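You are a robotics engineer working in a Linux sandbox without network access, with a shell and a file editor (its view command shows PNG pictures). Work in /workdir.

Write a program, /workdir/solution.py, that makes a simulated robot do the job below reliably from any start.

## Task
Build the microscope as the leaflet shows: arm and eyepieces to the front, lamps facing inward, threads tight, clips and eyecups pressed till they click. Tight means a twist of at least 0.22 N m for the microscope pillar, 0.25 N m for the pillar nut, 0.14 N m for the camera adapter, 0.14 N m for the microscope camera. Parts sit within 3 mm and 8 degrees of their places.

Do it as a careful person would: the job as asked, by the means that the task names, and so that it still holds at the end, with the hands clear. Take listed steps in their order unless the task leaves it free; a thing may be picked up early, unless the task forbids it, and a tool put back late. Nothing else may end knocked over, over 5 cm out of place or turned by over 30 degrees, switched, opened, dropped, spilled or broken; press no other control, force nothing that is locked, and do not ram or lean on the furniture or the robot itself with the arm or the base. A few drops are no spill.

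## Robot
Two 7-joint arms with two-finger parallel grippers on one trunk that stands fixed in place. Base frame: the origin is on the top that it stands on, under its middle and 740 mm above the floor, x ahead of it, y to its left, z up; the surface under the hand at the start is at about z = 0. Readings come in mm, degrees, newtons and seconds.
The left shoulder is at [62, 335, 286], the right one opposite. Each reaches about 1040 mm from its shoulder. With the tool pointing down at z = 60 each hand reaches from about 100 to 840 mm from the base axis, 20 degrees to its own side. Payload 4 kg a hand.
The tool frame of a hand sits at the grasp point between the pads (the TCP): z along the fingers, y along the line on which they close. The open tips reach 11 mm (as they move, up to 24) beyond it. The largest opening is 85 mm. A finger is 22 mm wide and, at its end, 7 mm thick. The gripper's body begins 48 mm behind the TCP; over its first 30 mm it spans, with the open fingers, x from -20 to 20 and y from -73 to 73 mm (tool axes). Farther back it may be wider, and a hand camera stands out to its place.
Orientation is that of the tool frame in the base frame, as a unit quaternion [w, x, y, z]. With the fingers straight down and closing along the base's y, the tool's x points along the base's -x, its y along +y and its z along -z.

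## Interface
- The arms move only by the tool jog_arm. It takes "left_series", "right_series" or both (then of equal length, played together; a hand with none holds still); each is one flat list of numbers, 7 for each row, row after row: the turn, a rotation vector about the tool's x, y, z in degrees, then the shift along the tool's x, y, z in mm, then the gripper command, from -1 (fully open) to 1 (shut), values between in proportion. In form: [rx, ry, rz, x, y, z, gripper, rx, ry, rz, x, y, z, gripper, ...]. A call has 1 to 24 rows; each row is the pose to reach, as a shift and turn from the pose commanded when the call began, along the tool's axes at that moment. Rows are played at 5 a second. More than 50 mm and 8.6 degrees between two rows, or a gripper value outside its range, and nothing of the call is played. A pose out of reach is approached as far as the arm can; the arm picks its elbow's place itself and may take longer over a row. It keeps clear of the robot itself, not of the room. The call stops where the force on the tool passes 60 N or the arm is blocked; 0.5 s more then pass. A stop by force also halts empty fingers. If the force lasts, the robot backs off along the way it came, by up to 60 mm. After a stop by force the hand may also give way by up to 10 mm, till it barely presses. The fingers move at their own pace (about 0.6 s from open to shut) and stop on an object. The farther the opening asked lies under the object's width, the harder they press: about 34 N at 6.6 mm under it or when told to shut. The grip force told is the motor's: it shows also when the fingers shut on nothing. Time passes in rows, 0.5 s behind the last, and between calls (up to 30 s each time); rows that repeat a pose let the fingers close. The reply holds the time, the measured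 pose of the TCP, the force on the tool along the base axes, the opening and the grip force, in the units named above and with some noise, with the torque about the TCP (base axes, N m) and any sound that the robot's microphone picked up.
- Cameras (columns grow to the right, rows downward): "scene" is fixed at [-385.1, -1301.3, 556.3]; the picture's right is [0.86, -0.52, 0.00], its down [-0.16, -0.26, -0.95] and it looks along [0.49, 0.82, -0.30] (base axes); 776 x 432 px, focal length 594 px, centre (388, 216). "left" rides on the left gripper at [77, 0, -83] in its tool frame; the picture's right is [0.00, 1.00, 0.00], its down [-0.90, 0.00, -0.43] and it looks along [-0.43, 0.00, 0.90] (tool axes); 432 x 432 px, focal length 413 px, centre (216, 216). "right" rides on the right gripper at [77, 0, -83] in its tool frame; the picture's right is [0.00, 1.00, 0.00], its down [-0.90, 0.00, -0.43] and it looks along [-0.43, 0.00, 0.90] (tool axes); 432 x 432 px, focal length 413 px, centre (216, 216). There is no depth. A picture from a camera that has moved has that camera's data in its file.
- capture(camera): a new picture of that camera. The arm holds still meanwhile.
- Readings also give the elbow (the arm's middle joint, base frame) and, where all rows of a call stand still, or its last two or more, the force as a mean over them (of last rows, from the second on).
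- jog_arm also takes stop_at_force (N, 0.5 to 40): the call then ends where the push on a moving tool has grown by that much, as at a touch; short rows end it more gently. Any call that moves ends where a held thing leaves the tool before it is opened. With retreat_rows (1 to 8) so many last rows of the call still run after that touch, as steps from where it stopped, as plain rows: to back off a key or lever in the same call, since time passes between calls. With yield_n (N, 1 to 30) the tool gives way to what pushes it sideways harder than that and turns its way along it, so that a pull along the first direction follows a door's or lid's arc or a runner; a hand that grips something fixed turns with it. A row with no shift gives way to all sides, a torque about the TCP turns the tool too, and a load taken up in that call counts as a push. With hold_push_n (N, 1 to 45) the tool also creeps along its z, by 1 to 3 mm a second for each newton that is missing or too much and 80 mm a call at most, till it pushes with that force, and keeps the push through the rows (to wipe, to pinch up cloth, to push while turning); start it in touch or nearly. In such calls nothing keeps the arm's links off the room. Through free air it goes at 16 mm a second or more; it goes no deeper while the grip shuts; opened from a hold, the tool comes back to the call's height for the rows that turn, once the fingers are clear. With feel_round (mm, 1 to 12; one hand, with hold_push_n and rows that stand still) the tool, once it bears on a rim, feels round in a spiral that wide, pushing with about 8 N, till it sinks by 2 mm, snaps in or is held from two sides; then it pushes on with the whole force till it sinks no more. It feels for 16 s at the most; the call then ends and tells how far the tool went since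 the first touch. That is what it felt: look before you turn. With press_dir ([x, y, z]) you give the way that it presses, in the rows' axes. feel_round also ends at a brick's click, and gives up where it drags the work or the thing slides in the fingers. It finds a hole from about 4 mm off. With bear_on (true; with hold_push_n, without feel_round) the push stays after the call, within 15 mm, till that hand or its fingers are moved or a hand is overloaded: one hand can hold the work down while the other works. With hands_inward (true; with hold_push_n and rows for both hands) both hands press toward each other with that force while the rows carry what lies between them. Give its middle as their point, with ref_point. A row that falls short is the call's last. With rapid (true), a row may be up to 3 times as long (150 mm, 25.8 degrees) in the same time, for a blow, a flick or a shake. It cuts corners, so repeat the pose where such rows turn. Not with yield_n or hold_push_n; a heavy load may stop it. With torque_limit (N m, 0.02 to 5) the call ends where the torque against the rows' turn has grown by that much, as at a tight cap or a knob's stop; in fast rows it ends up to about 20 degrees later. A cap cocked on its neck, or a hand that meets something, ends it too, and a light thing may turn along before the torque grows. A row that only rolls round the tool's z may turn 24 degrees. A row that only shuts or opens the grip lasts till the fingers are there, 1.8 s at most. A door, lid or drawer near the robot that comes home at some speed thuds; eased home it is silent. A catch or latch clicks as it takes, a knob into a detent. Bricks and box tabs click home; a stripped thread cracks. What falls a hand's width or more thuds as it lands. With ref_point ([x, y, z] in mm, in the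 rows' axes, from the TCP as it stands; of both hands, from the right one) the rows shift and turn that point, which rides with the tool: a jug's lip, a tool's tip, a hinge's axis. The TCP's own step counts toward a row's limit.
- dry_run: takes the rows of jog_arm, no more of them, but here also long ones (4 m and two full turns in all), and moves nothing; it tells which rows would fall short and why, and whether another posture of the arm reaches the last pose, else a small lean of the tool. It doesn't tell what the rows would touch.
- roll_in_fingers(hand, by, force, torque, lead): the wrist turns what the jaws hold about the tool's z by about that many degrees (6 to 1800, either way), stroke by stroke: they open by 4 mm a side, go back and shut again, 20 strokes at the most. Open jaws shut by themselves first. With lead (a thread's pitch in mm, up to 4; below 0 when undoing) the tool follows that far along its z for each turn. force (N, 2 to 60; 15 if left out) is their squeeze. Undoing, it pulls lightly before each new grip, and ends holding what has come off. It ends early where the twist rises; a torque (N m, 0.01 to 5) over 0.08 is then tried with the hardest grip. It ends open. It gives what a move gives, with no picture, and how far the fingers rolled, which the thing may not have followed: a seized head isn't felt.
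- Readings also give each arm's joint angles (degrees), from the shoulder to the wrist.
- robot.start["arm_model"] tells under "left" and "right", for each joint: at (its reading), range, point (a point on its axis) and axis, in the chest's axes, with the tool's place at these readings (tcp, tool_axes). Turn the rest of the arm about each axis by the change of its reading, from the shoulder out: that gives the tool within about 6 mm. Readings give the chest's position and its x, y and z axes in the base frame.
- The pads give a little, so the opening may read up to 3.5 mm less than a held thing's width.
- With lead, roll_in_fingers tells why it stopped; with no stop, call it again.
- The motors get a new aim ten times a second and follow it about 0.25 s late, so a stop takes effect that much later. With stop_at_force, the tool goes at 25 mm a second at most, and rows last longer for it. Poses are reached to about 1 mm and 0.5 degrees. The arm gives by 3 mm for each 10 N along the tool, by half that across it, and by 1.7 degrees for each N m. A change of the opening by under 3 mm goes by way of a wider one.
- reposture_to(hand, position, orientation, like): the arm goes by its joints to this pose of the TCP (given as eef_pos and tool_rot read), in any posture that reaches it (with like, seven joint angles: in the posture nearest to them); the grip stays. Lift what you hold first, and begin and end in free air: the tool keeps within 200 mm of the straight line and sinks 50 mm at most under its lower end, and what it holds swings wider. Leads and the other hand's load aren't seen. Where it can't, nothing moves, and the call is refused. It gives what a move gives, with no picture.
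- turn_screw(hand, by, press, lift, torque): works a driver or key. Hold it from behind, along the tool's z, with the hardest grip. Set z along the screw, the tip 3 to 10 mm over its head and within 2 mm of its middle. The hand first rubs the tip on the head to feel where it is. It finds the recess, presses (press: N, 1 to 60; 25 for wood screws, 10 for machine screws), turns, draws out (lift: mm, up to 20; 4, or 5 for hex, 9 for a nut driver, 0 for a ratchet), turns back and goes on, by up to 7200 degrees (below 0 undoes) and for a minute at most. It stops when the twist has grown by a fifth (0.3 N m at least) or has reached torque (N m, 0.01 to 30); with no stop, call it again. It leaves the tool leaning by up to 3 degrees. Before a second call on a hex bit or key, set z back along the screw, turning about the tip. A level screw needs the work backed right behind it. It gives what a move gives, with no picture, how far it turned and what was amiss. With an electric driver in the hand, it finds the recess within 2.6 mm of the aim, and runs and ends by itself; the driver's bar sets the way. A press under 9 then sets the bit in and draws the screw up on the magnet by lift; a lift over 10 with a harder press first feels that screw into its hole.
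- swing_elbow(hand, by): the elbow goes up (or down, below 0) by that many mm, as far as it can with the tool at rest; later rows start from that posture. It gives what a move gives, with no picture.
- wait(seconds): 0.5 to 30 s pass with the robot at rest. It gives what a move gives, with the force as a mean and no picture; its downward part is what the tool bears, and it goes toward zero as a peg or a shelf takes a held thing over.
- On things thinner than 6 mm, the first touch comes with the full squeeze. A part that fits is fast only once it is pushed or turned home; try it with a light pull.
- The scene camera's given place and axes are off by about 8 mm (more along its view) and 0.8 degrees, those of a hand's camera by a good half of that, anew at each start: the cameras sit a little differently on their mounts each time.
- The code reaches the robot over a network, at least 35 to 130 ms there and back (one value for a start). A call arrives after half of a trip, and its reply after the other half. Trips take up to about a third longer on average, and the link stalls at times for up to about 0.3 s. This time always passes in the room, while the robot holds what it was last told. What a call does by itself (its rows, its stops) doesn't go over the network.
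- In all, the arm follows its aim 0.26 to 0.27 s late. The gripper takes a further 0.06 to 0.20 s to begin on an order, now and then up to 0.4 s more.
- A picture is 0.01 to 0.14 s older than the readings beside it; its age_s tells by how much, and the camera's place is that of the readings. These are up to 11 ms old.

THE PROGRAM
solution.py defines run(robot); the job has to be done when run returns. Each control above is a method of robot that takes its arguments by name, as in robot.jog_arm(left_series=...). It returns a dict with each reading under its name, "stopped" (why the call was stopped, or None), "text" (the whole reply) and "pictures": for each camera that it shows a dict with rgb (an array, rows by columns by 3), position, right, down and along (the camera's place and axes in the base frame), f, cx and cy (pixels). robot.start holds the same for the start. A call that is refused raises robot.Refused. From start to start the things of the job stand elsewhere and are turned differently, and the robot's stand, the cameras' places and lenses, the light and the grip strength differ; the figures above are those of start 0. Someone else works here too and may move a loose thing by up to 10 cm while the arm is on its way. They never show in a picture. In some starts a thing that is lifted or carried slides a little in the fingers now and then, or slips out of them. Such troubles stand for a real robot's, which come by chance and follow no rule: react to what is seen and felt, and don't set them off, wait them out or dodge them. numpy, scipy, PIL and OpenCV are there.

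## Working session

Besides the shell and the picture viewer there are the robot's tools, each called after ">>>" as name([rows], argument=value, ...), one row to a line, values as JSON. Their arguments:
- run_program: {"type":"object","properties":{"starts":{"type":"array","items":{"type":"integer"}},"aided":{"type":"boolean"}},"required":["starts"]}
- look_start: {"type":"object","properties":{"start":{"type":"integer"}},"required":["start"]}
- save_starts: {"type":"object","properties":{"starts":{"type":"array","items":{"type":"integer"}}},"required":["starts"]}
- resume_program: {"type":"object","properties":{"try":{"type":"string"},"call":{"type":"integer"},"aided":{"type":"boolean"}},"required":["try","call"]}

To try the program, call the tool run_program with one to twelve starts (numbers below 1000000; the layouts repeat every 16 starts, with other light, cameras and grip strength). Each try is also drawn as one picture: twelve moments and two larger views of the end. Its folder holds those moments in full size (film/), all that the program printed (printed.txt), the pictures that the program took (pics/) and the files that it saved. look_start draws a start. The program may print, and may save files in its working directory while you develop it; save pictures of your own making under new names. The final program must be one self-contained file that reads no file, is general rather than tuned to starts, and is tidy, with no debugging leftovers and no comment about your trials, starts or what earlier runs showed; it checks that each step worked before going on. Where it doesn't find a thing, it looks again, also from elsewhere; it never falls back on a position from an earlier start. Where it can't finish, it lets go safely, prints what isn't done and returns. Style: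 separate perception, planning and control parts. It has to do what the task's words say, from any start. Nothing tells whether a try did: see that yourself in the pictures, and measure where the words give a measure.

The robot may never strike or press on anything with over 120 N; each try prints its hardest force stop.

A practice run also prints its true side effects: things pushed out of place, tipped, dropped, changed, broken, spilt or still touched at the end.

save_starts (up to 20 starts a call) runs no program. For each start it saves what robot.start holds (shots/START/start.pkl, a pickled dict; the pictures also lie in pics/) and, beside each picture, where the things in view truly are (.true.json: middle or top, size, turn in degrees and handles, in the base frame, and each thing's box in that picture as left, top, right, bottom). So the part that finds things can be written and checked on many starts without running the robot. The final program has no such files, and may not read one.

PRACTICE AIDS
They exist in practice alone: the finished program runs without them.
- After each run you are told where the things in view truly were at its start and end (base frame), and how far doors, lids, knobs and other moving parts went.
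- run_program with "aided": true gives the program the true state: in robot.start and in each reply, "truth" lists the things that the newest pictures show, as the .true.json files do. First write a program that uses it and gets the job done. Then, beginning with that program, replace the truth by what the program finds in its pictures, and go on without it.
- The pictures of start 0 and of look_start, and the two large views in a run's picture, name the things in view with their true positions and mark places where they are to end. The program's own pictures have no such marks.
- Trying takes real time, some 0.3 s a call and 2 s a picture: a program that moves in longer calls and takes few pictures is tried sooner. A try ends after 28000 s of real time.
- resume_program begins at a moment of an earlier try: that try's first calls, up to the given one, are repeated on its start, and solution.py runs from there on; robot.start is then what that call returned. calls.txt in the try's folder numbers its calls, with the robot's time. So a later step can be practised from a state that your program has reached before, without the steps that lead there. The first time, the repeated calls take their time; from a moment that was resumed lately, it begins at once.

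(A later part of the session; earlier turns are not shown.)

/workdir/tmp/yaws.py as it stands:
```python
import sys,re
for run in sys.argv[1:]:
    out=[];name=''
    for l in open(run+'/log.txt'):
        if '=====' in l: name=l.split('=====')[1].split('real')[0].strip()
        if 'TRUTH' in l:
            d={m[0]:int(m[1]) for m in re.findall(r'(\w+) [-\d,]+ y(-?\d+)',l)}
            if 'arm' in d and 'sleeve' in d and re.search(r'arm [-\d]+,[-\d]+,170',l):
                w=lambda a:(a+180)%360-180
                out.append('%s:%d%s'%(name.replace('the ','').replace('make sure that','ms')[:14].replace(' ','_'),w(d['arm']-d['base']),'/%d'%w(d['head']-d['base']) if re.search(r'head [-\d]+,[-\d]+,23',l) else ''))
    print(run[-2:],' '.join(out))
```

```bash
cd /workdir && for s in 66 70; do echo == $s; grep -v '^ *[0-9]* *[0-9]*   \(lower\|force\)' runs/035_start$s/log.txt | tail -32 | cut -c1-420; done; grep -n "short\|not reached" runs/035_start*/log.txt | cut -c1-420
```

```text
== 66
1648   2611 locate focus arm [ 0.57  0.31  0.   -0.    0.   -2.38] 0.66 520 k1648_132
1648   2611 skew focus arm -2.46
1649   2611 not reached left True 90 210 left hand would fall short: row 7, 8, 9 (row 7: the arm would meet the robot's body; short by 17.0 mm and 16.0 degrees; another posture of the arm reaches the last pose)
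1651   2633 plan zoom right grip 1 tilt 90 az 150 len 22.00 cost 3.78
1656   2652 locate zoom body [ 0.32 -0.01  0.    0.    0.    0.  ] 0.48 1208 k1656_133
1666   2665 grip 58.40 34.5 [-0.16  0.14  0.28] [-0.2  -0.62 -0.12  0.47 -0.05  0.43]
1670   2670   swivel -2.46 -2.95 -0.18 None
1672   2672   swivel -2.46 -2.44 0.15 None
1680   2680 locate focus arm [-0.44  0.38  0.    0.   -0.   -0.7 ] 0.49 968 k1680_134
1680   2680 skew focus arm -0.73
1680   2680 ===== make sure that the head points to the front real 2955 cpu 372
1681   2680 TRUTH base 341,-9,21 y-89 t0 | disc 321,-9,24 y-109 t0 | lamp 322,-66,61 y91 t2 | lamp 320,47,61 y-89 t2 | sleeve 415,-7,88 y134 t0 | arm 364,-8,170 y-90 t0 | collar 415,-8,210 y-127 t0 | body 321,-9,158 y-55 t0 | head 305,-10,237 y-86 t0 | eyepiece 268,18,268 y-116 t46 | eyepiece 273,-43,268 y-111 t45 | clip 349,-31,31 y-90 t0 | pillar 416,-8,126 y-24 t0 | nut 415,-8,230 y-90 t0 | adapter 330,-8,275 y-10
1681   2680 locate viewing head [-1.34 -4.81  0.    0.    0.    3.1 ] 0.39 638 k1681_135
1681   2680 skew viewing head 2.13
1682   2680 not reached right True 0 270 right hand would fall short: row 3, 4, 5 (row 3: the arm would meet the robot's body; short by 134.0 mm and 0.0 degrees; another posture of the arm reaches the last pose)
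1684   2690 short right 792.17 159.79 [ 98.4  56.8   1.8  79.5  52.6 113.4  17.5] ht hand out of reach, approached as far as the arm can: row 4 (row 4: the arm would meet the other arm; short by 24.0 mm and 9.0 degrees)
right joints allow a turn about the tool's z of: [30.0, -30.0]
chest position: [-0.1, -0.1, 285.8]
chest axes: [[1.0, 0.0, 0.0], [0.0, 1.0, 0.0], [0.0, 0.0, 1.0]]
1684   2690 PRINT Trying to make sure that the head points to the front: there is no clear way for the arm.
1684   2690 locate viewing head [-0.06 -0.51  0.   -0.    0.    0.11] 0.45 763 k1684_136
1684   2690 skew viewing head 2.24
1684   2690 PRINT Trying to make sure that the head points to the front: there is no clear way for the arm.
1684   2690 locate viewing head [-0.   -0.01  0.   -0.    0.   -0.01] 0.46 763 k1684_137
1684   2690 skew viewing head 2.23
1684   2690 PRINT Trying to make sure that the head points to the front: there is no clear way for the arm.
1684   2690 locate viewing head [ 0.  0.  0. -0.  0. -0.] 0.46 763 k1684_138
1684   2690 skew viewing head 2.23
1684   2690 PRINT Trying to make sure that the head points to the front: there is no clear way for the arm.
1684   2690 PRINT Giving up: dev: too many troubles.
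1684   2690 twists {'pillar': 0.33, 'pillar nut': 0.36, 'camera adapter': 0.16, 'camera': 0.23}
1684   2690 PRINT Not done: make sure that the head points to the front.
== 70
1670   2580 locate viewing head [-2.81 -1.19  0.   -0.    0.   -7.16] 0.53 717 k1670_136
1670   2580 skew viewing head -9.45
1671   2580 not reached right True 0 90 right hand would fall short: row 3, 4 (row 3: the arm would meet the robot's body; short by 21.0 mm and 0.0 degrees; another posture of the arm reaches the last pose)
1673   2588 short right 784.09 168.75 [101.7  46.2  20.7  72.9  51.6 113.6  33.5] ght hand out of reach, approached as far as the arm can: row 5 (row 5: the arm would meet the other arm; short by 21.0 mm and 7.0 degrees)
right joints allow a turn about the tool's z of: [50.0, -40.0]
chest position: [-0.1, 0.0, 285.9]
chest axes: [[1.0, 0.0, 0.0], [0.0, 1.0, 0.0], [0.0, 0.0, 1.0]]
1673   2588 PRINT Trying to make sure that the head points to the front: there is no clear way for the arm.
1673   2588 locate viewing head [-0.06 -0.02  0.   -0.    0.   -0.02] 0.52 717 k1673_137
1673   2588 skew viewing head -9.47
1673   2588 PRINT Trying to make sure that the head points to the front: there is no clear way for the arm.
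1673   2588 locate viewing head [-0. -0.  0. -0.  0. -0.] 0.52 717 k1673_138
1673   2588 skew viewing head -9.47
1673   2588 PRINT Trying to make sure that the head points to the front: there is no clear way for the arm.
1673   2588 locate viewing head [ 0.    0.01  0.   -0.    0.   -0.01] 0.53 717 k1673_139
1673   2588 skew viewing head -9.48
1673   2588 PRINT Trying to make sure that the head points to the front: there is no clear way for the arm.
1673   2588 locate viewing head [-0. -0.  0. -0.  0. -0.] 0.53 717 k1673_140
1673   2588 skew viewing head -9.48
1673   2588 PRINT Trying to make sure that the head points to the front: there is no clear way for the arm.
1673   2588 locate viewing head [-0.   -0.    0.   -0.    0.    0.01] 0.53 717 k1673_141
1673   2588 skew viewing head -9.47
1673   2588 PRINT Trying to make sure that the head points to the front: there is no clear way for the arm.
1673   2588 locate viewing head [ 0.    0.    0.   -0.    0.   -0.01] 0.53 717 k1673_142
1673   2588 skew viewing head -9.48
1673   2588 PRINT Trying to make sure that the head points to the front: there is no clear way for the arm.
1673   2588 locate viewing head [-0. -0.  0. -0.  0.  0.] 0.53 717 k1673_143
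1673   2588 skew viewing head -9.48
1673   2588 PRINT Trying to make sure that the head points to the front: there is no clear way for the arm.
1673   2588 PRINT Giving up: dev: too many troubles.
1673   2588 twists {'pillar': 0.33, 'pillar nut': 0.36, 'camera adapter': 0.19, 'camera': 0.23}
1673   2588 PRINT Not done: make sure that the head points to the front.
runs/035_start64/log.txt:2:  42     68 short left 8.30 0.20 [-3.4  1.9 32.2 92.8 -1.2 85.6  0.7] th: 0.2
runs/035_start64/log.txt:9:  92    135 short right 8.16 0.36 [-77.1 -36.6   6.1 122.4  13.5  70.3 -23.4] _width: 85.3
runs/035_start65/log.txt:458:1277   1985 not reached right True 25 330 right hand would fall short: row 7 (row 7: joint 6 at its end (1 is at the shoulder); short by 19.0 mm and 2.0 degrees; another posture of the arm reaches the last pose)
runs/035_start65/log.txt:459:1278   1985 not reached right True 25 300 right hand would fall short: row 7 (row 7: joint 6 at its end (1 is at the shoulder); short by 9.0 mm and 1.0 degrees; another posture of the arm reaches the last pose)
runs/035_start66/log.txt:11: 129    239 short right 8.47 0.51 [ 66.7  54.4  -8.2  56.7   6.9  69.5 -44.4] t_width: 85.1
runs/035_start66/log.txt:551:1649   2611 not reached left True 90 210 left hand would fall short: row 7, 8, 9 (row 7: the arm would meet the robot's body; short by 17.0 mm and 16.0 degrees; another posture of the arm reaches the last pose)
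runs/035_start66/log.txt:566:1682   2680 not reached right True 0 270 right hand would fall short: row 3, 4, 5 (row 3: the arm would meet the robot's body; short by 134.0 mm and 0.0 degrees; another posture of the arm reaches the last pose)
runs/035_start66/log.txt:567:1684   2690 short right 792.17 159.79 [ 98.4  56.8   1.8  79.5  52.6 113.4  17.5] ht hand out of reach, approached as far as the arm can: row 4 (row 4: the arm would meet the other arm; short by 24.0 mm and 9.0 degrees)
runs/035_start67/log.txt:10: 122    229 not reached right True 45 30 right hand would fall short: row 8 (row 8: joint 6 at its end (1 is at the shoulder); short by 6.0 mm and 2.0 degrees; another posture of the arm reaches the last pose)
runs/035_start68/log.txt:535:1512   2261 short right 196.18 52.40 [-175.3  -23.3  -91.4   85.7  -25.8   92.7   54.6] h: 84.7
runs/035_start68/log.txt:542:1514   2263 short right 194.57 51.93 [-175.9  -23.5  -91.5   85.6  -25.9   92.8   54.5] h: 84.7
runs/035_start68/log.txt:549:1514   2263 PRINT Clearing away: the right arm fell short of its goal.
runs/035_start70/log.txt:5: 105    197 short right 67.33 97.15 [ 79.9  44.4  -3.7  96.3   4.1  39.3 -26.2] ht_width: 85.1
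runs/035_start70/log.txt:12: 107    207 short right 82.76 87.53 [ 71.3  45.  -12.4  93.5  13.1  41.  -20.8] _width: 85.1
runs/035_start70/log.txt:19: 107    207 PRINT A look is left out: the right arm fell short of its goal.
runs/035_start70/log.txt:572:1671   2580 not reached right True 0 90 right hand would fall short: row 3, 4 (row 3: the arm would meet the robot's body; short by 21.0 mm and 0.0 degrees; another posture of the arm reaches the last pose)
runs/035_start70/log.txt:573:1673   2588 short right 784.09 168.75 [101.7  46.2  20.7  72.9  51.6 113.6  33.5] ght hand out of reach, approached as far as the arm can: row 5 (row 5: the arm would meet the other arm; short by 21.0 mm and 7.0 degrees)
runs/035_start71/log.txt:210: 669   1063 not reached right True 55 255 right hand would fall short: row 3, 4, 5, 6, 7, 8 (row 3: joint 6 at its end (1 is at the shoulder); short by 107.0 mm and 17.0 degrees; another posture of the arm reaches the last pose)
runs/035_start71/log.txt:416:1189   1849 not reached right False 25 105 right hand would fall short: row 19, 20 (row 19: joint 6 at its end (1 is at the shoulder); short by 70.0 mm and 10.0 degrees; another posture of the arm reaches the last pose)
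runs/035_start72/log.txt:245: 964   1536 short right 11.12 0.46 [ 14.9  44.4 -11.5  79.6  10.   57.2 -43.7] width: 84.7
runs/035_start73/log.txt:1820:3010   3693 not reached right True 0 180 right hand would fall short: row 8, 9 (row 8: joint 1 at its end (1 is at the shoulder); short by 76.0 mm and 24.0 degrees; another posture of the arm reaches the last pose)
runs/035_start73/log.txt:1821:3011   3693 not reached right True 0 90 right hand would fall short: row 8, 9 (row 8: joint 1 at its end (1 is at the shoulder); short by 73.0 mm and 14.0 degrees; another posture of the arm reaches the last pose)
```

```bash
cd /workdir && python3 tmp/yaws.py runs/035_start* ; grep -h "skew focus" runs/035_start*/log.txt | head -50; sed -n 1,20p runs/035_start70/log.txt | cut -c1-300
```

```text
64 fit_pillar_nut:1 turn_arm_to_fr:1 fit_zoom_body:0 fit_viewing_he:0 straighten_vie:0/0 fit_relay_lens:0/0 fit_camera_ada:0/-1 fit_camera:0/-12 turn_head_to_f:0/-16 fit_first_eyep:0/0 fit_second_eye:0/-2 fit_first_eyec:0/-1 ms_first_eyecu:0/-1 fit_second_eye:0/-1 ms_second_eyec:0/0 ms_arm_points_:0/0 ms_head_points:0/0
65 fit_collar:3 fit_pillar_nut:3 turn_arm_to_fr:3 fit_zoom_body:0 fit_viewing_he:0 straighten_vie:0/-1 fit_relay_lens:0/-1 fit_camera_ada:0/-2 fit_camera:-1/-11 turn_head_to_f:-1/-23 fit_first_eyep:-1/0 fit_second_eye:-1/-1 fit_first_eyec:-1/1 ms_first_eyecu:-1/0 fit_second_eye:-1/0 ms_second_eyec:-1/1 ms_arm_points_:-1/1 ms_head_points:-1/1
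66 fit_collar:4 fit_pillar_nut:4 turn_arm_to_fr:4 fit_zoom_body:0 fit_viewing_he:0 straighten_vie:0/0 fit_relay_lens:0/0 fit_camera_ada:0/0 fit_camera:0/-8 turn_head_to_f:-2/-14 fit_first_eyep:-2/0 fit_second_eye:-2/-1 fit_first_eyec:-2/0 ms_first_eyecu:-2/0 fit_second_eye:-2/0 ms_second_eyec:-2/1 ms_arm_points_:-2/1 ms_head_points:-1/3
67 fit_collar:2 fit_pillar_nut:2 turn_arm_to_fr:2 fit_zoom_body:1 fit_viewing_he:1 straighten_vie:1/1 fit_relay_lens:1/1 fit_camera_ada:1/1 fit_camera:1/-6 turn_head_to_f:1/-11 fit_first_eyep:1/0 fit_second_eye:1/-1 fit_first_eyec:1/0 ms_first_eyecu:1/-3 fit_second_eye:1/-3 ms_second_eyec:1/0 ms_arm_points_:1/0 ms_head_points:1/0
68 fit_pillar_nut:3 turn_arm_to_fr:3 fit_zoom_body:0 fit_viewing_he:0 straighten_vie:0/1 fit_relay_lens:0/1 fit_camera_ada:0/2 fit_camera:0/-7 turn_head_to_f:0/-12 fit_first_eyep:0/0 fit_second_eye:0/-2 fit_first_eyec:0/-1 ms_first_eyecu:0/-1 fit_second_eye:0/-1 ms_second_eyec:0/-1 ms_arm_points_:0/-1 ms_head_points:0/-1
69 
70 fit_collar:3 fit_pillar_nut:3 turn_arm_to_fr:4 fit_zoom_body:2 fit_viewing_he:2 straighten_vie:2/2 fit_relay_lens:2/0 fit_camera_ada:2/0 fit_camera:3/-13 turn_head_to_f:2/-17 fit_first_eyep:2/0 fit_second_eye:2/-2 fit_first_eyec:2/-2 ms_first_eyecu:2/-2 fit_second_eye:2/-2 ms_second_eyec:2/-1 ms_arm_points_:2/-1 ms_head_points:2/-9
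71 fit_collar:3 fit_pillar_nut:3 turn_arm_to_fr:3 fit_zoom_body:0 fit_viewing_he:0 straighten_vie:0/0 fit_relay_lens:0/0 fit_camera_ada:0/-1 fit_camera:0/-10 turn_head_to_f:0/-20 fit_first_eyep:0/0 fit_second_eye:0/-1 fit_first_eyec:0/-1 ms_first_eyecu:0/-1 fit_second_eye:0/-1 ms_second_eyec:0/-1 ms_arm_points_:0/-1 ms_head_points:0/-1
72 fit_pillar_nut:3 turn_arm_to_fr:3 fit_zoom_body:0 fit_viewing_he:0 straighten_vie:0/1 fit_relay_lens:0/1 fit_camera_ada:0/1 fit_camera:0/-3 turn_head_to_f:0/-14 fit_first_eyep:0/-1 fit_second_eye:0/-2 fit_first_eyec:0/0 ms_first_eyecu:0/0 fit_second_eye:0/0 ms_second_eyec:0/1 ms_arm_points_:0/1 ms_head_points:0/1
73 fit_collar:4 fit_pillar_nut:4 turn_arm_to_fr:3 fit_zoom_body:3 straighten_vie:3/3 fit_relay_lens:3/1 fit_camera_ada:3/1 fit_camera:3/-12 turn_head_to_f:3/-18 fit_first_eyep:3/0 fit_second_eye:3/0 fit_first_eyec:3/1 ms_head_points:2/-7
 904   1428 skew focus arm 1.53
 935   1471 skew focus arm 0.49
1696   2607 skew focus arm 0.10
 774   1196 skew focus arm 3.27
 803   1233 skew focus arm -0.07
1386   2139 skew focus arm -1.08
 829   1288 skew focus arm 3.38
 859   1328 skew focus arm 0.30
1648   2611 skew focus arm -2.46
1680   2680 skew focus arm -0.73
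 870   1393 skew focus arm 1.69
 898   1431 skew focus arm 2.01
 926   1464 skew focus arm 2.27
 954   1496 skew focus arm 1.65
1681   2532 skew focus arm 1.13
 860   1325 skew focus arm 2.95
 890   1363 skew focus arm 0.62
1509   2255 skew focus arm -0.48
 769   1246 skew focus arm 4.04
 798   1285 skew focus arm 2.55
 828   1327 skew focus arm 3.61
 858   1369 skew focus arm 2.11
1584   2453 skew focus arm 2.32
1614   2503 skew focus arm 2.34
1641   2541 skew focus arm 2.28
1669   2580 skew focus arm 2.09
 962   1563 skew focus arm 2.89
 992   1603 skew focus arm -0.04
1674   2606 skew focus arm -0.07
1117   1832 skew focus arm 3.36
1144   1872 skew focus arm -0.22
1819   2875 skew focus arm 0.29
2098   2382 skew focus arm 2.90
2128   2425 skew focus arm 2.70
2153   2454 skew focus arm 2.83
2182   2485 skew focus arm 2.68
2920   3556 skew focus arm 2.59
2951   3615 skew focus arm 2.85
2978   3652 skew focus arm 2.60
3008   3693 skew focus arm 2.48
   8     25 strength [25.2, 27.3]
  94    139 mount left [ 2.18 -1.16 -3.3   0.16  0.19  0.03]
  94    139 mount right [-0.27 -1.25  4.56  0.19  0.61 -0.13]
  94    139 parts; missing [] racks 2 cpu 83 clip 267,217,6 L0 q0.84 | clip 253,257,6 L0 q0.83 | head 396,-181,0 L0 q0.74 | disc 212,315,12 L0 q0.76 | sleeve 267,142,0 L0 q0.69 | nut 344,241,0 L0 q0.72 | zoom 143,-43,0 L0 q0.63 | eyepiece 279,-179,0 L0 q0.65 | arm 443,141,0 L0 q0.59 | eyepiece 236,-
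 105    197 short right 67.33 97.15 [ 79.9  44.4  -3.7  96.3   4.1  39.3 -26.2] ht_width: 85.1
right_finger_force: 0.0
right_joint angles: [79.9, 44.4, -3.7, 96.3, 4.1, 39.3, -26.2]
right_elbow: [117.0, -42.0, 587.4]
right joints allow a turn about the tool's z of: [160.0, -250.0]
chest position: [-0.1, 0.0, 285.9]
chest axes: [[1.0, 0.0, 0.0], [0.0, 1.0, 0.0], [0.0, 0.0, 1.0]]
 107    207 short right 82.76 87.53 [ 71.3  45.  -12.4  93.5  13.1  41.  -20.8] _width: 85.1
right_finger_force: 0.0
right_joint angles: [71.3, 45.0, -12.4, 93.5, 13.1, 41.0, -20.8]
right_elbow: [160.6, -50.0, 584.6]
right joints allow a turn about the tool's z of: [200.0, -240.0]
chest position: [-0.1, 0.0, 285.9]
chest axes: [[1.0, 0.0, 0.0], [0.0, 1.0, 0.0], [0.0, 0.0, 1.0]]
 107    207 PRINT A look is left out: the right arm fell short of its goal.
 130    254 mount left [ 1.98 -1.28 -3.34  0.17  0.19  0.03]
```

```bash
cd /workdir && for s in 64 65 66 67 68 70 71 72 73; do echo == $s; grep "tighten\|=====.*\(pillar\|adapter\|camera\|head to\)" runs/035_start$s/log.txt | cut -c1-150; done
```

```text
== 64
 466    668 ===== fit the pillar real 917 cpu 173
 580    881   tighten 0.25 False 26.85 [0.01 0.03 0.18] [-0.4  0.   0.2] [ -1.09  -0.18 188.96] None
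 585    894   tighten 0.25 True 26.47 [0.03 0.   0.02] [ 0.3 -0.3 -0.8] [  0.17  -0.58 188.9 ] stopped in row 23 (right hand): the torque grew by the 
 588    904   tighten 0.33 False 17.71 [ 0.02 -0.02  0.1 ] [ 0.6  1.5 -2. ] [ -0.96  -0.39 188.  ] None
 596    913 ===== make sure that the pillar is tight real 1146 cpu 180
 617    947   tighten 0.33 True 5.10 [ 0.01 -0.02 -0.05] [ 0.8 -0.5  0.2] [ 3.35 -7.37 25.6 ] stopped in row 6 (right hand): the torque grew by the am
 620    956   tighten 0.43 True 17.38 [ 0.05  0.06 -0.09] [-2.5  0.7 -1. ] [ 1.88 -8.08 25.6 ] stopped in row 17 (right hand): the torque grew by the 
 819   1206 ===== fit the pillar nut real 1421 cpu 210
 892   1409   tighten 0.30 True 13.51 [-0.02 -0.05 -0.08] [-1.5 -0.3  0.2] [ 0.   -0.26 25.4 ] stopped in row 13 (left hand): the torque grew by the a
 895   1419   tighten 0.36 False 14.09 [-0.03 -0.01  0.22] [ 0.2 -2.9 -0.2] [-0.07 -0.01 25.5 ] None
1128   1726 ===== fit the camera adapter real 1946 cpu 253
1234   1945   tighten 0.16 True 7.63 [-0.04 -0.06 -0.04] [0.5 0.4 0.7] [-0.17 -0.28 44.97] stopped in row 8 (left hand): the torque grew by the amount
1238   1953   tighten 0.19 True 6.42 [0.04 0.05 0.05] [-0.5  0.4  0.3] [ 0.59 -0.8  44.77] stopped in row 7 (left hand): the torque grew by the amount
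1242   1962   tighten 0.23 True 8.53 [0.08 0.02 0.03] [0.6 0.1 0.8] [ 0.18 -0.11 44.57] stopped in row 9 (left hand): the torque grew by the amount as
1250   1970 ===== fit the camera real 2202 cpu 281
1363   2171   tighten 0.16 True 4.93 [ 0.   -0.01  0.02] [0.8 0.7 0.4] [ 0.12  0.5  37.37] stopped in row 6 (right hand): the torque grew by the amoun
1367   2180   tighten 0.19 True 7.13 [-0.03  0.01 -0.01] [ 0.1 -1.1 -0.9] [ 0.78  0.53 26.77] stopped in row 8 (right hand): the torque grew by the am
1371   2190   tighten 0.23 False 11.40 [-0.23  0.14  0.28] [-2.2 -4.2 23.3] [ 0.48  0.47 17.37] None
1380   2199 ===== turn the head to the front real 2442 cpu 292
== 65
 405    555 ===== fit the pillar real 630 cpu 97
 470    705   tighten 0.25 True 5.79 [0.01 0.02 0.02] [ 0.5 -0.6 -0.7] [ -0.18   0.22 188.51] stopped in row 6 (right hand): the torque grew by the am
 473    714   tighten 0.33 True 15.80 [ 0.01  0.02 -0.1 ] [0.7 1.5 0.8] [  0.48  -0.11 188.51] stopped in row 15 (right hand): the torque grew by the 
 477    725   tighten 0.43 False 20.74 [-0.07 -0.03  0.22] [ 1.5  0.5 -2.7] [ -0.28   0.3  188.51] None
 485    735 ===== make sure that the pillar is tight real 814 cpu 101
 664    954 ===== fit the pillar nut real 1041 cpu 119
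 762   1180   tighten 0.30 True 13.30 [ 0.01  0.   -0.08] [ 0.1 -0.3  0.1] [ 0.17  0.09 25.  ] stopped in row 13 (right hand): the torque grew by the 
 765   1187   tighten 0.36 True 5.63 [-0.02 -0.02 -0.26] [ 0.4  0.3 -0.4] [ 0.66 -0.14 25.6 ] stopped in row 7 (right hand): the torque grew by the am
 966   1454 ===== fit the camera adapter real 1592 cpu 159
1034   1594   tighten 0.16 True 5.75 [0.04 0.   0.01] [ 0.1 -0.9  0.4] [-0.12  0.81 47.56] stopped in row 6 (right hand): the torque grew by the amoun
1038   1604   tighten 0.19 True 7.82 [-0.02  0.01 -0.04] [-1.5 -0.7  0.7] [ 0.73  0.62 47.26] stopped in row 8 (right hand): the torque grew by the am
1042   1611   tighten 0.23 True 5.65 [ 0.02 -0.04  0.07] [-1.5 -1.   1.8] [ 0.25 -0.22 44.86] stopped in row 6 (right hand): the torque grew by the am
1050   1620 ===== fit the camera real 1785 cpu 167
1122   1775   tighten 0.16 True 0.57 [ 0.   -0.04 -0.03] [-0.6 -0.1  0. ] [-0.    0.06 40.8 ] stopped in row 3 (right hand): the torque grew by the am
1126   1782   tighten 0.19 True 1.18 [0.   0.01 0.  ] [-0.2 -0.8  1. ] [-0.26  0.06 40.8 ] stopped in row 3 (right hand): the torque grew by the amoun
1130   1790   tighten 0.23 True 5.48 [-0.04 -0.03  0.02] [-0.7 -0.8 -0.4] [ 0.4   0.75 37.1 ] stopped in row 6 (right hand): the torque grew by the am
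1138   1799 ===== turn the head to the front real 1998 cpu 175
== 66
 454    621 ===== fit the pillar real 996 cpu 128
 524    782   tighten 0.25 True 7.09 [ 0.    0.01 -0.07] [-0.9  0.4  0.2] [  0.04   0.47 188.79] stopped in row 7 (left hand): the torque grew by the 
 527    790   tighten 0.33 True 12.12 [-0.05  0.04 -0.1 ] [ 0.6 -0.2  0.5] [  0.09  -0.37 189.29] stopped in row 11 (left hand): the torque grew by th
 530    799   tighten 0.43 False 20.34 [ 0.04 -0.02  0.29] [-2.8  1.6  1.2] [  0.35  -0.29 188.79] None
 538    808 ===== make sure that the pillar is tight real 1172 cpu 136
 741   1066 ===== fit the pillar nut real 1403 cpu 155
 817   1274   tighten 0.30 True 16.54 [ 0.02  0.01 -0.09] [ 0.9  0.4 -1. ] [ 0.11  0.1  26.6 ] stopped in row 15 (right hand): the torque grew by the 
 820   1280   tighten 0.36 True 2.92 [ 0.05  0.01 -0.04] [ 0.  -0.2  0.3] [-0.14 -0.34 25.4 ] stopped in row 4 (right hand): the torque grew by the am
1202   1924 ===== fit the camera adapter real 2204 cpu 300
1260   2060   tighten 0.16 True 6.06 [-0.02  0.03 -0.02] [ 0.3 -0.2  1.2] [ 1.04  0.27 47.75] stopped in row 7 (right hand): the torque grew by the am
1264   2069   tighten 0.19 False 10.18 [-0.02  0.1   0.19] [-2.8 -1.2 18.1] [ 0.06  1.22 47.05] None
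1273   2079 ===== fit the camera real 2364 cpu 306
1334   2217   tighten 0.16 True 8.59 [-0.05  0.04 -0.02] [-1.6  0.2  0.9] [ 0.32  0.87 40.77] stopped in row 9 (right hand): the torque grew by the am
1338   2224   tighten 0.19 True 3.01 [0.02 0.05 0.03] [ 1.2 -0.5  0.8] [-0.4   0.39 41.27] stopped in row 4 (right hand): the torque grew by the amoun
1342   2232   tighten 0.23 True 5.78 [ 0.02  0.06 -0.02] [-0.4 -0.4  0.4] [-0.64  1.89 40.07] stopped in row 7 (right hand): the torque grew by the am
1350   2241 ===== turn the head to the front real 2535 cpu 312
== 67
 445    638 ===== fit the pillar real 1119 cpu 105
 525    815   tighten 0.25 True 17.74 [-0.01  0.03 -0.01] [ 2.  -1.5  0.3] [  0.02  -0.27 189.4 ] stopped in row 17 (right hand): the torque grew by t
 528    823   tighten 0.33 True 8.39 [-0.02  0.01 -0.1 ] [0.2 0.3 0.1] [  0.15  -0.56 188.6 ] stopped in row 9 (right hand): the torque grew by the am
 531    832   tighten 0.43 True 16.45 [ 0.04  0.   -0.08] [ 0.  -0.9  1.1] [  0.15   0.02 189.4 ] stopped in row 16 (right hand): the torque grew by t
 539    841 ===== make sure that the pillar is tight real 1309 cpu 109
 741   1100 ===== fit the pillar nut real 1549 cpu 129
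 857   1377   tighten 0.30 True 17.05 [ 0.05 -0.03  0.02] [-1.  -0.3 -0.1] [ 0.72 -0.35 25.6 ] stopped in row 16 (right hand): the torque grew by the 
 861   1384   tighten 0.36 True 4.28 [ 0.12  0.01 -0.06] [-0.1 -0.4  0.6] [-0.28  0.21 26.2 ] stopped in row 5 (right hand): the torque grew by the am
1120   1713 ===== fit the camera adapter real 2101 cpu 176
1181   1851   tighten 0.16 True 11.35 [0.05 0.   0.02] [-1.8  0.4  1. ] [ 0.64 -1.01 46.85] stopped in row 11 (right hand): the torque grew by the amo
1185   1858   tighten 0.19 True 1.56 [ 0.01 -0.01  0.03] [-0.2  0.7  1.5] [ 0.08 -0.23 47.75] stopped in row 3 (right hand): the torque grew by the am
1189   1868   tighten 0.23 True 10.54 [-0.01  0.04  0.  ] [-1.2 -0.1  1.8] [ 0.37 -0.82 44.85] stopped in row 10 (right hand): the torque grew by the 
1197   1877 ===== fit the camera real 2281 cpu 182
1259   2017   tighten 0.16 True 5.27 [0.02 0.01 0.04] [-0.2  0.1  0.2] [-0.49  0.02 41.37] stopped in row 6 (right hand): the torque grew by the amoun
1263   2024   tighten 0.19 True 3.44 [ 0.02 -0.03 -0.06] [-0.3  0.   0.5] [ 0.72  0.01 40.07] stopped in row 4 (right hand): the torque grew by the am
1267   2033   tighten 0.23 True 6.33 [0.04 0.01 0.  ] [0.8 0.3 0.2] [ 0.01  0.12 41.07] stopped in row 7 (right hand): the torque grew by the amount a
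1275   2042 ===== turn the head to the front real 2453 cpu 187
== 68
 437    606 ===== fit the pillar real 1209 cpu 137
 500    752   tighten 0.25 True 7.39 [-0.01 -0.01 -0.14] [-1.   1.7 -0.2] [ -0.61  -0.11 188.11] stopped in row 7 (right hand): the torque grew by the
 504    761   tighten 0.33 True 14.39 [ 0.03  0.02 -0.25] [-0.2  1.1  0.1] [ -0.38   0.2  189.21] stopped in row 14 (right hand): the torque grew by t
 507    770   tighten 0.43 False 20.59 [-0.01  0.02  0.33] [0.7 0.8 0.6] [ -0.22   0.35 188.01] None
 515    779 ===== make sure that the pillar is tight real 1365 cpu 141
 712   1022 ===== fit the pillar nut real 1594 cpu 158
 848   1310   tighten 0.30 True 12.69 [ 0.    0.01 -0.08] [ 0.8 -1.   1.2] [ 0.27 -0.36 26.5 ] stopped in row 12 (right hand): the torque grew by the 
 851   1316   tighten 0.36 True 3.01 [-0.02  0.01  0.07] [-0.6  1.1 -0.2] [ 0.33 -0.23 25.7 ] stopped in row 4 (right hand): the torque grew by the am
1053   1563 ===== fit the camera adapter real 2123 cpu 201
1112   1693   tighten 0.16 True 7.24 [0.06 0.01 0.02] [-0.1 -0.7  0.8] [ 0.52 -0.34 47.26] stopped in row 8 (right hand): the torque grew by the amoun
1116   1702   tighten 0.19 True 9.31 [-0.01 -0.03  0.  ] [-1.7  0.7  0.8] [ 1.12 -1.13 46.66] stopped in row 9 (right hand): the torque grew by the am
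1120   1710   tighten 0.23 True 7.94 [0.02 0.05 0.02] [-0.8 -0.1  2.4] [ 0.73 -0.71 44.76] stopped in row 9 (right hand): the torque grew by the amoun
1128   1719 ===== fit the camera real 2303 cpu 206
1195   1870   tighten 0.16 True 5.74 [ 0.04  0.05 -0.06] [-0.8  0.7  1.4] [ 0.94 -0.35 41.38] stopped in row 7 (right hand): the torque grew by the am
1199   1876   tighten 0.19 True 2.06 [-0.03  0.04 -0.03] [-1.2  0.2  1.2] [ 0.52 -0.04 41.48] stopped in row 3 (right hand): the torque grew by the am
1203   1884   tighten 0.23 True 4.62 [0.01 0.   0.04] [-2.1 -0.1  1.2] [ 0.36 -0.13 40.98] stopped in row 5 (right hand): the torque grew by the amoun
1211   1893 ===== turn the head to the front real 2494 cpu 218
== 70
 409    607 ===== fit the pillar real 742 cpu 139
 476    758   tighten 0.25 True 5.82 [-0.01  0.04 -0.13] [ 0.2 -0.4 -0.3] [ -0.04   0.21 188.4 ] stopped in row 7 (left hand): the torque grew by the 
 479    766   tighten 0.33 True 8.94 [ 0.   -0.02 -0.28] [0.7 0.6 0. ] [ -0.25   0.37 189.2 ] stopped in row 9 (left hand): the torque grew by the amo
 482    775   tighten 0.43 False 20.25 [0.03 0.03 0.4 ] [-0.3  0.8  0.1] [  0.29   0.3  187.9 ] None
 490    784 ===== make sure that the pillar is tight real 914 cpu 142
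 681   1026 ===== fit the pillar nut real 1163 cpu 159
 756   1231   tighten 0.30 True 15.56 [ 0.01  0.04 -0.09] [-0.3  0.5 -0.4] [ 0.35  0.   25.7 ] stopped in row 14 (right hand): the torque grew by the 
 760   1238   tighten 0.36 True 2.13 [-0.02 -0.02  0.02] [-0.2 -0.7  0.4] [-0.04 -0.2  26.  ] stopped in row 3 (right hand): the torque grew by the am
1044   1612 ===== fit the camera adapter real 1760 cpu 208
1104   1749   tighten 0.16 True 7.63 [-0.02  0.03  0.03] [-1.1 -0.1  0.9] [ 1.03  0.12 47.96] stopped in row 8 (left hand): the torque grew by the amo
1108   1759   tighten 0.19 True 7.79 [ 0.05  0.04 -0.03] [0.3 0.7 0.1] [ 0.39 -0.95 47.06] stopped in row 9 (left hand): the torque grew by the amount
1112   1769   tighten 0.23 False 11.28 [-0.04  0.07  0.16] [-1.1  1.5 21.6] [ 1.03 -0.57 45.76] None
1121   1779 ===== fit the camera real 1969 cpu 217
1225   1983   tighten 0.16 True 9.01 [-0.04 -0.03  0.03] [-0.2 -0.5  1.2] [ 0.    0.81 41.17] stopped in row 10 (right hand): the torque grew by the a
1229   1990   tighten 0.19 True 2.77 [-0.02  0.05  0.05] [-0.1  0.   2. ] [-0.41  0.3  41.37] stopped in row 4 (right hand): the torque grew by the am
1233   1998   tighten 0.23 True 5.00 [-0.01 -0.04 -0.02] [ 0.3 -1.1  0.2] [-0.74  0.1  40.77] stopped in row 6 (right hand): the torque grew by the am
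1241   2006 ===== turn the head to the front real 2198 cpu 227
== 71
 489    709 ===== fit the pillar real 1231 cpu 198
 582    889   tighten 0.25 False 26.68 [-0.01  0.02  0.07] [-1.8  0.1  0.5] [ -0.07  -0.26 188.82] None
 587    903   tighten 0.25 False 26.44 [0.01 0.   0.23] [-0.3 -0.3  0.4] [ -0.23  -0.24 188.8 ] None
 592    915   tighten 0.25 False 26.51 [ 0.02 -0.02  0.18] [ 0.8  2.2 -0.3] [ -0.09   0.07 189.4 ] None
 598    932   tighten 0.25 False 26.81 [0.03 0.   0.06] [-0.1 -0.1  1.1] [  0.02   0.07 188.9 ] None
 603    946   tighten 0.25 False 26.89 [ 0.01 -0.02  0.08] [-0.4  0.   0.1] [ -0.49   0.77 188.6 ] None
 611    955 ===== make sure that the pillar is tight real 1436 cpu 202
 632    994   tighten 0.25 True 5.68 [ 0.03  0.03 -0.05] [1.  0.8 0.1] [-0.32 12.29 23.4 ] stopped in row 6 (left hand): the torque grew by the amount
 636   1004   tighten 0.33 True 15.34 [-0.05 -0.03  0.11] [ 0.6  0.  -0.1] [ 1.33 12.31 24.1 ] stopped in row 15 (left hand): the torque grew by the a
 640   1015   tighten 0.43 False 20.67 [0.04 0.02 0.33] [0.8 0.4 0.5] [ 2.1  11.39 23.8 ] None
 864   1328 ===== fit the pillar nut real 1776 cpu 254
 950   1545   tighten 0.30 True 13.56 [-0.04  0.02 -0.06] [-1.1  1.3  1. ] [ 0.25 -0.17 24.9 ] stopped in row 13 (right hand): the torque grew by the 
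 953   1554   tighten 0.36 True 8.79 [ 0.01  0.04 -0.2 ] [-0.2  0.5 -0.4] [-0.16  0.17 26.  ] stopped in row 9 (right hand): the torque grew by the am
1186   1849 ===== fit the camera adapter real 2276 cpu 292
1295   2060   tighten 0.16 True 8.60 [-0.03  0.03 -0.02] [-1.1 -0.9  0.3] [ 0.75  0.38 44.77] stopped in row 9 (right hand): the torque grew by the am
1299   2066   tighten 0.19 True 2.64 [0.03 0.04 0.  ] [0.3 0.5 1.6] [ 0.64  0.07 44.67] stopped in row 4 (right hand): the torque grew by the amount a
1303   2075   tighten 0.23 True 5.05 [-0.08  0.03  0.01] [-0.5 -0.2  1.5] [ 0.37  0.2  44.57] stopped in row 6 (right hand): the torque grew by the am
1311   2084 ===== fit the camera real 2521 cpu 316
1375   2230   tighten 0.16 True 8.05 [-0.02  0.   -0.01] [0.3 0.6 1.1] [ 1.23 -0.23 32.7 ] stopped in row 9 (right hand): the torque grew by the amoun
1379   2238   tighten 0.19 True 6.95 [ 0.11  0.01 -0.01] [-0.8 -0.1 -0.4] [ 1.04 -0.39 27.  ] stopped in row 8 (right hand): the torque grew by the am
1383   2246   tighten 0.23 True 5.91 [ 0.01 -0.02 -0.04] [-2.3 -0.6  0.9] [ 0.63 -1.42 17.9 ] stopped in row 7 (right hand): the torque grew by the am
1391   2256 ===== turn the head to the front real 2712 cpu 323
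== 72
 472    728 ===== fit the pillar real 1061 cpu 205
 536    881   tighten 0.25 True 9.42 [ 0.04  0.01 -0.08] [-0.3 -0.2  0.1] [  0.38   0.2  188.28] stopped in row 9 (right hand): the torque grew by the
 539    890   tighten 0.33 False 17.62 [-0.01  0.    0.18] [-0.2  0.1  3.8] [  0.47   0.01 189.38] None
 547    899 ===== make sure that the pillar is tight real 1231 cpu 209
 601    997   tighten 0.33 True 22.46 [ 0.04 -0.02 -0.11] [0.5 0.2 0.4] [ 5.21  5.72 25.9 ] stopped in row 21 (right hand): the torque grew by the amo
 630   1035   tighten 0.33 False 26.86 [0.   0.03 0.36] [ 0.5 -0.2  1.6] [ 6.41  6.12 25.6 ] None
 830   1321 ===== fit the pillar nut real 1602 cpu 257
1105   1815   tighten 0.30 True 15.52 [-0.02 -0.04 -0.09] [-0.5 -1.   1.3] [-0.05 -0.19 26.4 ] stopped in row 15 (right hand): the torque grew by the 
1108   1824   tighten 0.36 False 15.00 [0.04 0.02 0.24] [ 0.3 -0.9 -0.8] [ 0.65 -0.66 26.2 ] None
1314   2111 ===== fit the camera adapter real 2343 cpu 353
1381   2260   tighten 0.16 True 9.51 [0.01 0.   0.01] [-0.2  1.   0.8] [ 0.01 -0.1  44.65] stopped in row 11 (right hand): the torque grew by the amou
1385   2269   tighten 0.19 False 10.16 [ 0.04 -0.01  0.18] [-3.5  0.8 17.2] [ 0.48 -1.26 44.55] None
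1394   2279 ===== fit the camera real 2523 cpu 361
1481   2457   tighten 0.16 True 6.65 [-0.02  0.04  0.01] [ 0.8  0.6 -0.3] [-0.42 -0.83 40.37] stopped in row 7 (right hand): the torque grew by the am
1485   2465   tighten 0.19 True 7.00 [-0.05 -0.02  0.03] [-0.3 -0.5 -1. ] [ 0.35 -0.63 32.87] stopped in row 8 (right hand): the torque grew by the am
1489   2476   tighten 0.23 False 11.29 [0.08 0.07 0.23] [-2.3  0.4 21.2] [ 0.11 -0.83 18.07] None
1498   2486 ===== turn the head to the front real 2750 cpu 376
== 73
 459    639 ===== fit the pillar real 1215 cpu 212
1785   1862   tighten 0.25 True 9.91 [-0.02 -0.01 -0.11] [ 0.1 -0.6  0.5] [  0.49   0.13 189.25] stopped in row 10 (left hand): the torque grew by the
1788   1870   tighten 0.33 True 10.97 [-0.01 -0.04 -0.01] [0.9 0.3 0.3] [  0.18  -0.19 190.45] stopped in row 10 (left hand): the torque grew by the a
1791   1880   tighten 0.43 False 20.24 [ 0.01 -0.01  0.37] [0.6 0.6 0.3] [  0.09   0.05 188.45] None
1799   1888 ===== make sure that the pillar is tight real 2436 cpu 236
2008   2158 ===== fit the pillar nut real 2666 cpu 262
2085   2367   tighten 0.30 True 14.61 [ 0.01  0.03 -0.09] [-0.1 -0.6  0.2] [ 0.02 -0.01 25.6 ] stopped in row 14 (left hand): the torque grew by the a
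2089   2374   tighten 0.36 True 3.28 [-0.01  0.02  0.01] [ 1.4 -1.1  0.4] [ 0.07  0.08 25.5 ] stopped in row 4 (left hand): the torque grew by the amo
2427   2803 ===== fit the camera adapter real 3228 cpu 317
2489   2936   tighten 0.16 True 6.09 [ 0.   -0.01  0.03] [ 1.2 -1.3  1.6] [ 0.37  1.63 47.37] stopped in row 7 (right hand): the torque grew by the am
2493   2944   tighten 0.19 True 7.01 [-0.06  0.   -0.01] [-0.3  0.9  1.7] [-0.62  0.89 47.57] stopped in row 8 (right hand): the torque grew by the am
2497   2953   tighten 0.23 True 6.68 [-0.05  0.03 -0.04] [-0.3 -1.3  1.1] [ 0.56  1.32 46.37] stopped in row 8 (right hand): the torque grew by the am
2505   2961 ===== fit the camera real 3401 cpu 323
2568   3108   tighten 0.16 True 5.60 [-0.04  0.06  0.02] [-1.4  0.6 -0.6] [ 0.01  0.78 41.37] stopped in row 6 (right hand): the torque grew by the am
2572   3115   tighten 0.19 True 3.49 [0.   0.03 0.03] [-0.7 -0.4  0.9] [-0.02  1.03 40.27] stopped in row 4 (right hand): the torque grew by the amoun
2576   3125   tighten 0.23 True 7.20 [-0.01 -0.02  0.04] [-0.1 -1.1  1.3] [ 0.54  1.43 41.17] stopped in row 7 (right hand): the torque grew by the am
2584   3133 ===== turn the head to the front real 3584 cpu 335
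```

```bash
cd /workdir && sed -n 520,552p runs/035_start68/log.txt | cut -c1-260; tail -22 runs/035_start68/calls.txt | cut -c1-300; sed -n 1,60p src/10_geometry.py
```

```text
1487   2228   lower 0.40 True [-0.12 -0.56  0.44  0.01  0.23 -0.13]
1488   2229   force [-0.89  0.28 -0.54] at [-0.14 -0.69  0.65  0.01  0.23 -0.13]
1489   2231   lower -3.00 True [-0.03 -0.77  0.37  0.01  0.23 -0.13]
1491   2233   force [-0.86 -0.23  3.06] at [-0.01 -0.65  0.3   0.01  0.23 -0.13]
1500   2243 ===== make sure that the second eyecup holds real 2827 cpu 249
1501   2243 TRUTH base 324,-407,21 y-93 t0 | disc 304,-407,24 y-100 t0 | lamp 307,-350,61 y-93 t2 | lamp 302,-463,61 y87 t2 | sleeve 400,-411,88 y62 t0 | arm 349,-408,170 y-93 t0 | collar 400,-411,210 y-154 t0 | body 305,-406,158 y149 t0 | head 290,-405,237 y-
1501   2243 ===== make sure that the arm points to the front real 2828 cpu 249
1502   2243 TRUTH base 324,-407,21 y-93 t0 | disc 304,-407,24 y-100 t0 | lamp 307,-350,61 y-93 t2 | lamp 302,-463,61 y87 t2 | sleeve 400,-411,88 y62 t0 | arm 349,-408,170 y-93 t0 | collar 400,-411,210 y-154 t0 | body 305,-406,158 y149 t0 | head 290,-405,237 y-
1502   2243 locate focus arm [ 0.34  0.32  0.   -0.   -0.   -0.5 ] 0.61 349 k1502_129
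1509   2255 locate focus arm [-0.03  0.01  0.   -0.    0.   -0.41] 0.70 1386 k1509_130
1509   2255 skew focus arm -0.48
1509   2255 ===== make sure that the head points to the front real 2839 cpu 251
1510   2255 TRUTH base 324,-407,21 y-93 t0 | disc 304,-407,24 y-100 t0 | lamp 307,-350,61 y-93 t2 | lamp 302,-463,61 y87 t2 | sleeve 400,-411,88 y62 t0 | arm 349,-408,170 y-93 t0 | collar 400,-411,210 y-154 t0 | body 305,-406,158 y149 t0 | head 290,-405,237 y-
1510   2255 locate viewing head [-0.07 -0.62 -0.    0.   -0.    0.7 ] 0.72 584 k1510_131
1510   2255 skew viewing head -1.06
1512   2261 short right 196.18 52.40 [-175.3  -23.3  -91.4   85.7  -25.8   92.7   54.6] h: 84.7
right_finger_force: 0.0
right_joint angles: [-175.3, -23.3, -91.4, 85.7, -25.8, 92.7, 54.6]
right_elbow: [229.1, -303.4, 671.7]
right hand out of reach, approached as far as the arm can: row 1
chest position: [-0.1, -0.1, 285.8]
chest axes: [[1.0, 0.0, 0.0], [0.0, 1.0, 0.0], [0.0, 0.0, 1.0]]
1514   2263 short right 194.57 51.93 [-175.9  -23.5  -91.5   85.6  -25.9   92.8   54.5] h: 84.7
right_finger_force: 0.1
right_joint angles: [-175.9, -23.5, -91.5, 85.6, -25.9, 92.8, 54.5]
right_elbow: [231.1, -305.0, 666.8]
right hand out of reach, approached as far as the arm can: row 1
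chest position: [-0.1, -0.1, 285.8]
chest axes: [[1.0, 0.0, 0.0], [0.0, 1.0, 0.0], [0.0, 0.0, 1.0]]
1514   2263 PRINT Clearing away: the right arm fell short of its goal.
1514   2263 twists {'pillar': 0.33, 'pillar nut': 0.36, 'camera adapter': 0.23, 'camera': 0.23}
1514   2263 PRINT The microscope is built.
1493 2235.0 s jog_arm
1494 2236.2 s jog_arm
1495 2237.3 s wait
1496 2239.1 s jog_arm
1497 2240.4 s jog_arm
1498 2241.5 s wait
1499 2242.6 s wait
1500 2242.6 s capture
1501 2242.7 s capture
1502 2242.8 s capture
1503 2247.2 s jog_arm
1504 2248.8 s swing_elbow
1505 2249.9 s wait
1506 2249.9 s capture
1507 2253.9 s jog_arm
1508 2255.0 s wait
1509 2255.1 s capture
1510 2256.6 s capture
1511 2260.4 s jog_arm
1512 2261.3 s swing_elbow
1513 2262.2 s jog_arm
1514 2263.1 s swing_elbow

# ======================================================================
# Geometry
# ======================================================================

UP = np.array([0.0, 0.0, 1.0])


def shift(x=0.0, y=0.0, z=0.0):
    pose = np.eye(4)
    pose[:3, 3] = x, y, z
    return pose


def turn(axis, degrees):
    """The pose turned about the axis 'x', 'y' or 'z'."""
    i = 'xyz'.index(axis)
    j, k = (i + 1) % 3, (i + 2) % 3
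    c, s = np.cos(np.radians(degrees)), np.sin(np.radians(degrees))
    pose = np.eye(4)
    pose[j, j], pose[j, k], pose[k, j], pose[k, k] = c, -s, s, c
    return pose


def make_pose(rotation, position):
    pose = np.eye(4)
    pose[:3, :3], pose[:3, 3] = rotation, position
    return pose


def inverse(pose):
    return np.linalg.inv(pose)


def apply(pose, points):
    return np.asarray(points, float) @ pose[:3, :3].T + pose[:3, 3]


def from_twist(twist):
    """The pose for a shift (3 numbers) and a rotation vector (3 more)."""
    return make_pose(Rotation.from_rotvec(twist[3:6], degrees=True).as_matrix(), twist[:3])


def to_twist(pose):
    return np.r_[pose[:3, 3], Rotation.from_matrix(pose[:3, :3]).as_rotvec(degrees=True)]


def gap(a, b):
    """The distance and the angle between two poses."""
    twist = to_twist(inverse(a) @ b)
    return np.linalg.norm(twist[:3]), np.linalg.norm(twist[3:])


def between(a, b, share):
    return a @ from_twist(to_twist(inverse(a) @ b) * share)


def unit(vector):
    return vector / np.maximum(np.linalg.norm(vector, axis=-1, keepdims=True), 1e-9)
```

```bash
cd /workdir && grep -n "stroke\|regrip" runs/035_start73/log.txt | sed -n 1,14p | cut -c1-220; grep -n "PRINT" runs/035_start7[23]/log.txt runs/035_start69/log.txt runs/035_start66/log.txt | cut -c1-260 | head -40; sed -n 1,12p runs/035_start72/calls.txt | cut -c1-200
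```

```text
146: 517    713   stroke 25 False 6.21 [ 0.2 -0.3 -2.5] [0. 0. 0.] [ 0.14 -1.79]
147: 518    714   stroke 36 False 6.21 [-1.2  0.5  0.4] [ 0.   -0.02  0.04] [-0.18 -1.87]
148: 519    715   stroke 36 False 6.21 [-0.5 -0.5 -0.3] [-0.02  0.03 -0.02] [-0.09 -1.91]
149: 520    716   stroke 36 False 6.21 [0.  0.2 0.1] [-0.02  0.01 -0.02] [-0.05 -1.87]
150: 521    717   stroke 36 False 6.21 [-0.6 -0.2  0. ] [ 0.    0.01 -0.02] [-0.05 -1.89]
151: 522    718   stroke 36 False 6.21 [ 0.8 -0.3 -0.2] [-0.01 -0.03  0.01] [-0.01 -1.87]
152: 523    718   stroke 36 False 6.21 [-0.3 -0.7 -0.3] [0.03 0.   0.02] [-0.07 -1.85]
153: 524    719   stroke 36 False 6.21 [ 0.3  1.2 -0.4] [-0.05  0.02  0.  ] [-0.04 -1.8 ]
154: 525    720   stroke 36 False 6.21 [-0.6  0.5 -0.1] [-0.02  0.01  0.  ] [-0.07 -1.89]
155: 526    721   stroke 36 False 6.21 [0.5 0.2 0.1] [-0.01  0.    0.  ] [-0.02 -1.93]
156: 527    722   stroke 36 False 6.21 [-0.3 -0.2  0.3] [ 0.05 -0.02  0.  ] [-0.06 -1.94]
157: 528    723   stroke 36 False 6.21 [-0.3  0.  -0.1] [ 0.04 -0.01 -0.05] [-0.04 -1.93]
158: 529    723   stroke 36 False 6.21 [-1.1  0.6 -0.1] [-0.01 -0.01 -0.02] [-0.01 -1.93]
159: 530    724   stroke 36 False 6.21 [-0.3 -0.4 -0.3] [-0.05  0.04 -0.01] [ 0.07 -1.97]
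runs/035_start72/log.txt:80: 381    599 PRINT The lamp has slid in the fingers by 13 mm and 1 degrees.
runs/035_start72/log.txt:153: 573    942 PRINT The arm has slid in the fingers by 12 mm and 20 degrees.
runs/035_start72/log.txt:154: 573    942 PRINT Trying to make sure that the pillar is tight: the arm sits badly in the fingers.
runs/035_start72/log.txt:160: 602    997 PRINT Trying to make sure that the pillar is tight: row 3 steps farther than a row can; nothing moved.
runs/035_start72/log.txt:231: 850   1346 PRINT Trying to fit the pillar nut: the fingers missed the nut.
runs/035_start72/log.txt:257: 982   1559 PRINT The nut has slid in the fingers by 1 mm and 8 degrees.
runs/035_start72/log.txt:284:1072   1655 PRINT The nut has slid in the fingers by 3 mm and 3 degrees.
runs/035_start72/log.txt:341:1171   1913 PRINT The zoom has slid in the fingers by 3 mm and 0 degrees.
runs/035_start72/log.txt:360:1227   1996 PRINT The head has slid in the fingers by 3 mm and 1 degrees.
runs/035_start72/log.txt:435:1419   2313 PRINT The camera has slid in the fingers by 7 mm and 0 degrees.
runs/035_start72/log.txt:442:1439   2339 PRINT The camera has slid in the fingers by 7 mm and 0 degrees.
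runs/035_start72/log.txt:586:1821   2880 PRINT The microscope is built.
runs/035_start73/log.txt:111: 420    592 PRINT The lamp has slid in the fingers by 5 mm and 3 degrees.
runs/035_start73/log.txt:1347:1718   1695 PRINT Trying to fit the pillar: row 6 steps farther than a row can; nothing moved.
runs/035_start73/log.txt:1427:1917   2035 PRINT The arm has slid in the fingers by 3 mm and 3 degrees.
runs/035_start73/log.txt:1538:2189   2496 PRINT Trying to fit the zoom body: a part has been moved.
runs/035_start73/log.txt:1658:2533   3004 PRINT The camera has slid in the fingers by 7 mm and 1 degrees.
runs/035_start73/log.txt:1831:3041   3747 PRINT The microscope is built.
runs/035_start69/log.txt:200: 705   1032 PRINT Trying to fit the riser sleeve: a part has been moved.
runs/035_start69/log.txt:204: 722   1080 PRINT Trying to fit the riser sleeve: a part has been moved.
runs/035_start69/log.txt:208: 741   1126 PRINT Trying to fit the riser sleeve: a part has been moved.
runs/035_start69/log.txt:212: 759   1171 PRINT Trying to fit the riser sleeve: a part has been moved.
runs/035_start69/log.txt:216: 778   1221 PRINT Trying to fit the riser sleeve: a part has been moved.
runs/035_start69/log.txt:220: 796   1272 PRINT Trying to fit the riser sleeve: a part has been moved.
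runs/035_start69/log.txt:224: 813   1320 PRINT Trying to fit the riser sleeve: a part has been moved.
runs/035_start69/log.txt:228: 832   1372 PRINT Trying to fit the riser sleeve: a part has been moved.
runs/035_start69/log.txt:229: 832   1372 PRINT Giving up: dev: too many troubles.
runs/035_start69/log.txt:231: 832   1372 PRINT Not done: fit the riser sleeve, fit the focus arm, fit the collar, fit the pillar nut, turn the arm to the front, fit the zoom body, fit the viewing head, straighten the viewing head, fit the relay lens, fit the c
runs/035_start66/log.txt:57: 252    375 PRINT The clip has slid in the fingers by 1 mm and 18 degrees.
runs/035_start66/log.txt:96: 367    513 PRINT The lamp has slid in the fingers by 3 mm and 0 degrees.
runs/035_start66/log.txt:302: 881   1360 PRINT Trying to fit the zoom body: the zoom has slipped out of the fingers.
runs/035_start66/log.txt:307: 926   1434 PRINT Trying to fit the zoom body: the fingers missed the zoom.
runs/035_start66/log.txt:309: 951   1481 PRINT Trying to fit the zoom body: the zoom is not where it seemed to be.
runs/035_start66/log.txt:333:1041   1636 PRINT Trying to fit the viewing head: the right arm was stopped: stopped in row 7 (right hand): the held thing left the tool; the commanded pose is now the measured one.
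runs/035_start66/log.txt:571:1684   2690 PRINT Trying to make sure that the head points to the front: there is no clear way for the arm.
runs/035_start66/log.txt:574:1684   2690 PRINT Trying to make sure that the head points to the front: there is no clear way for the arm.
runs/035_start66/log.txt:577:1684   2690 PRINT Trying to make sure that the head points to the front: there is no clear way for the arm.
runs/035_start66/log.txt:580:1684   2690 PRINT Trying to make sure that the head points to the front: there is no clear way for the arm.
runs/035_start66/log.txt:581:1684   2690 PRINT Giving up: dev: too many troubles.
runs/035_start66/log.txt:583:1684   2690 PRINT Not done: make sure that the head points to the front.
1 1.4 s jog_arm
2 2.2 s jog_arm
3 7.6 s reposture_to
4 9.2 s jog_arm
5 10.3 s wait
6 18.2 s reposture_to
7 19.8 s jog_arm
8 20.9 s wait
9 23.1 s jog_arm
10 24.0 s swing_elbow
11 25.1 s wait
12 25.2 s capture
```

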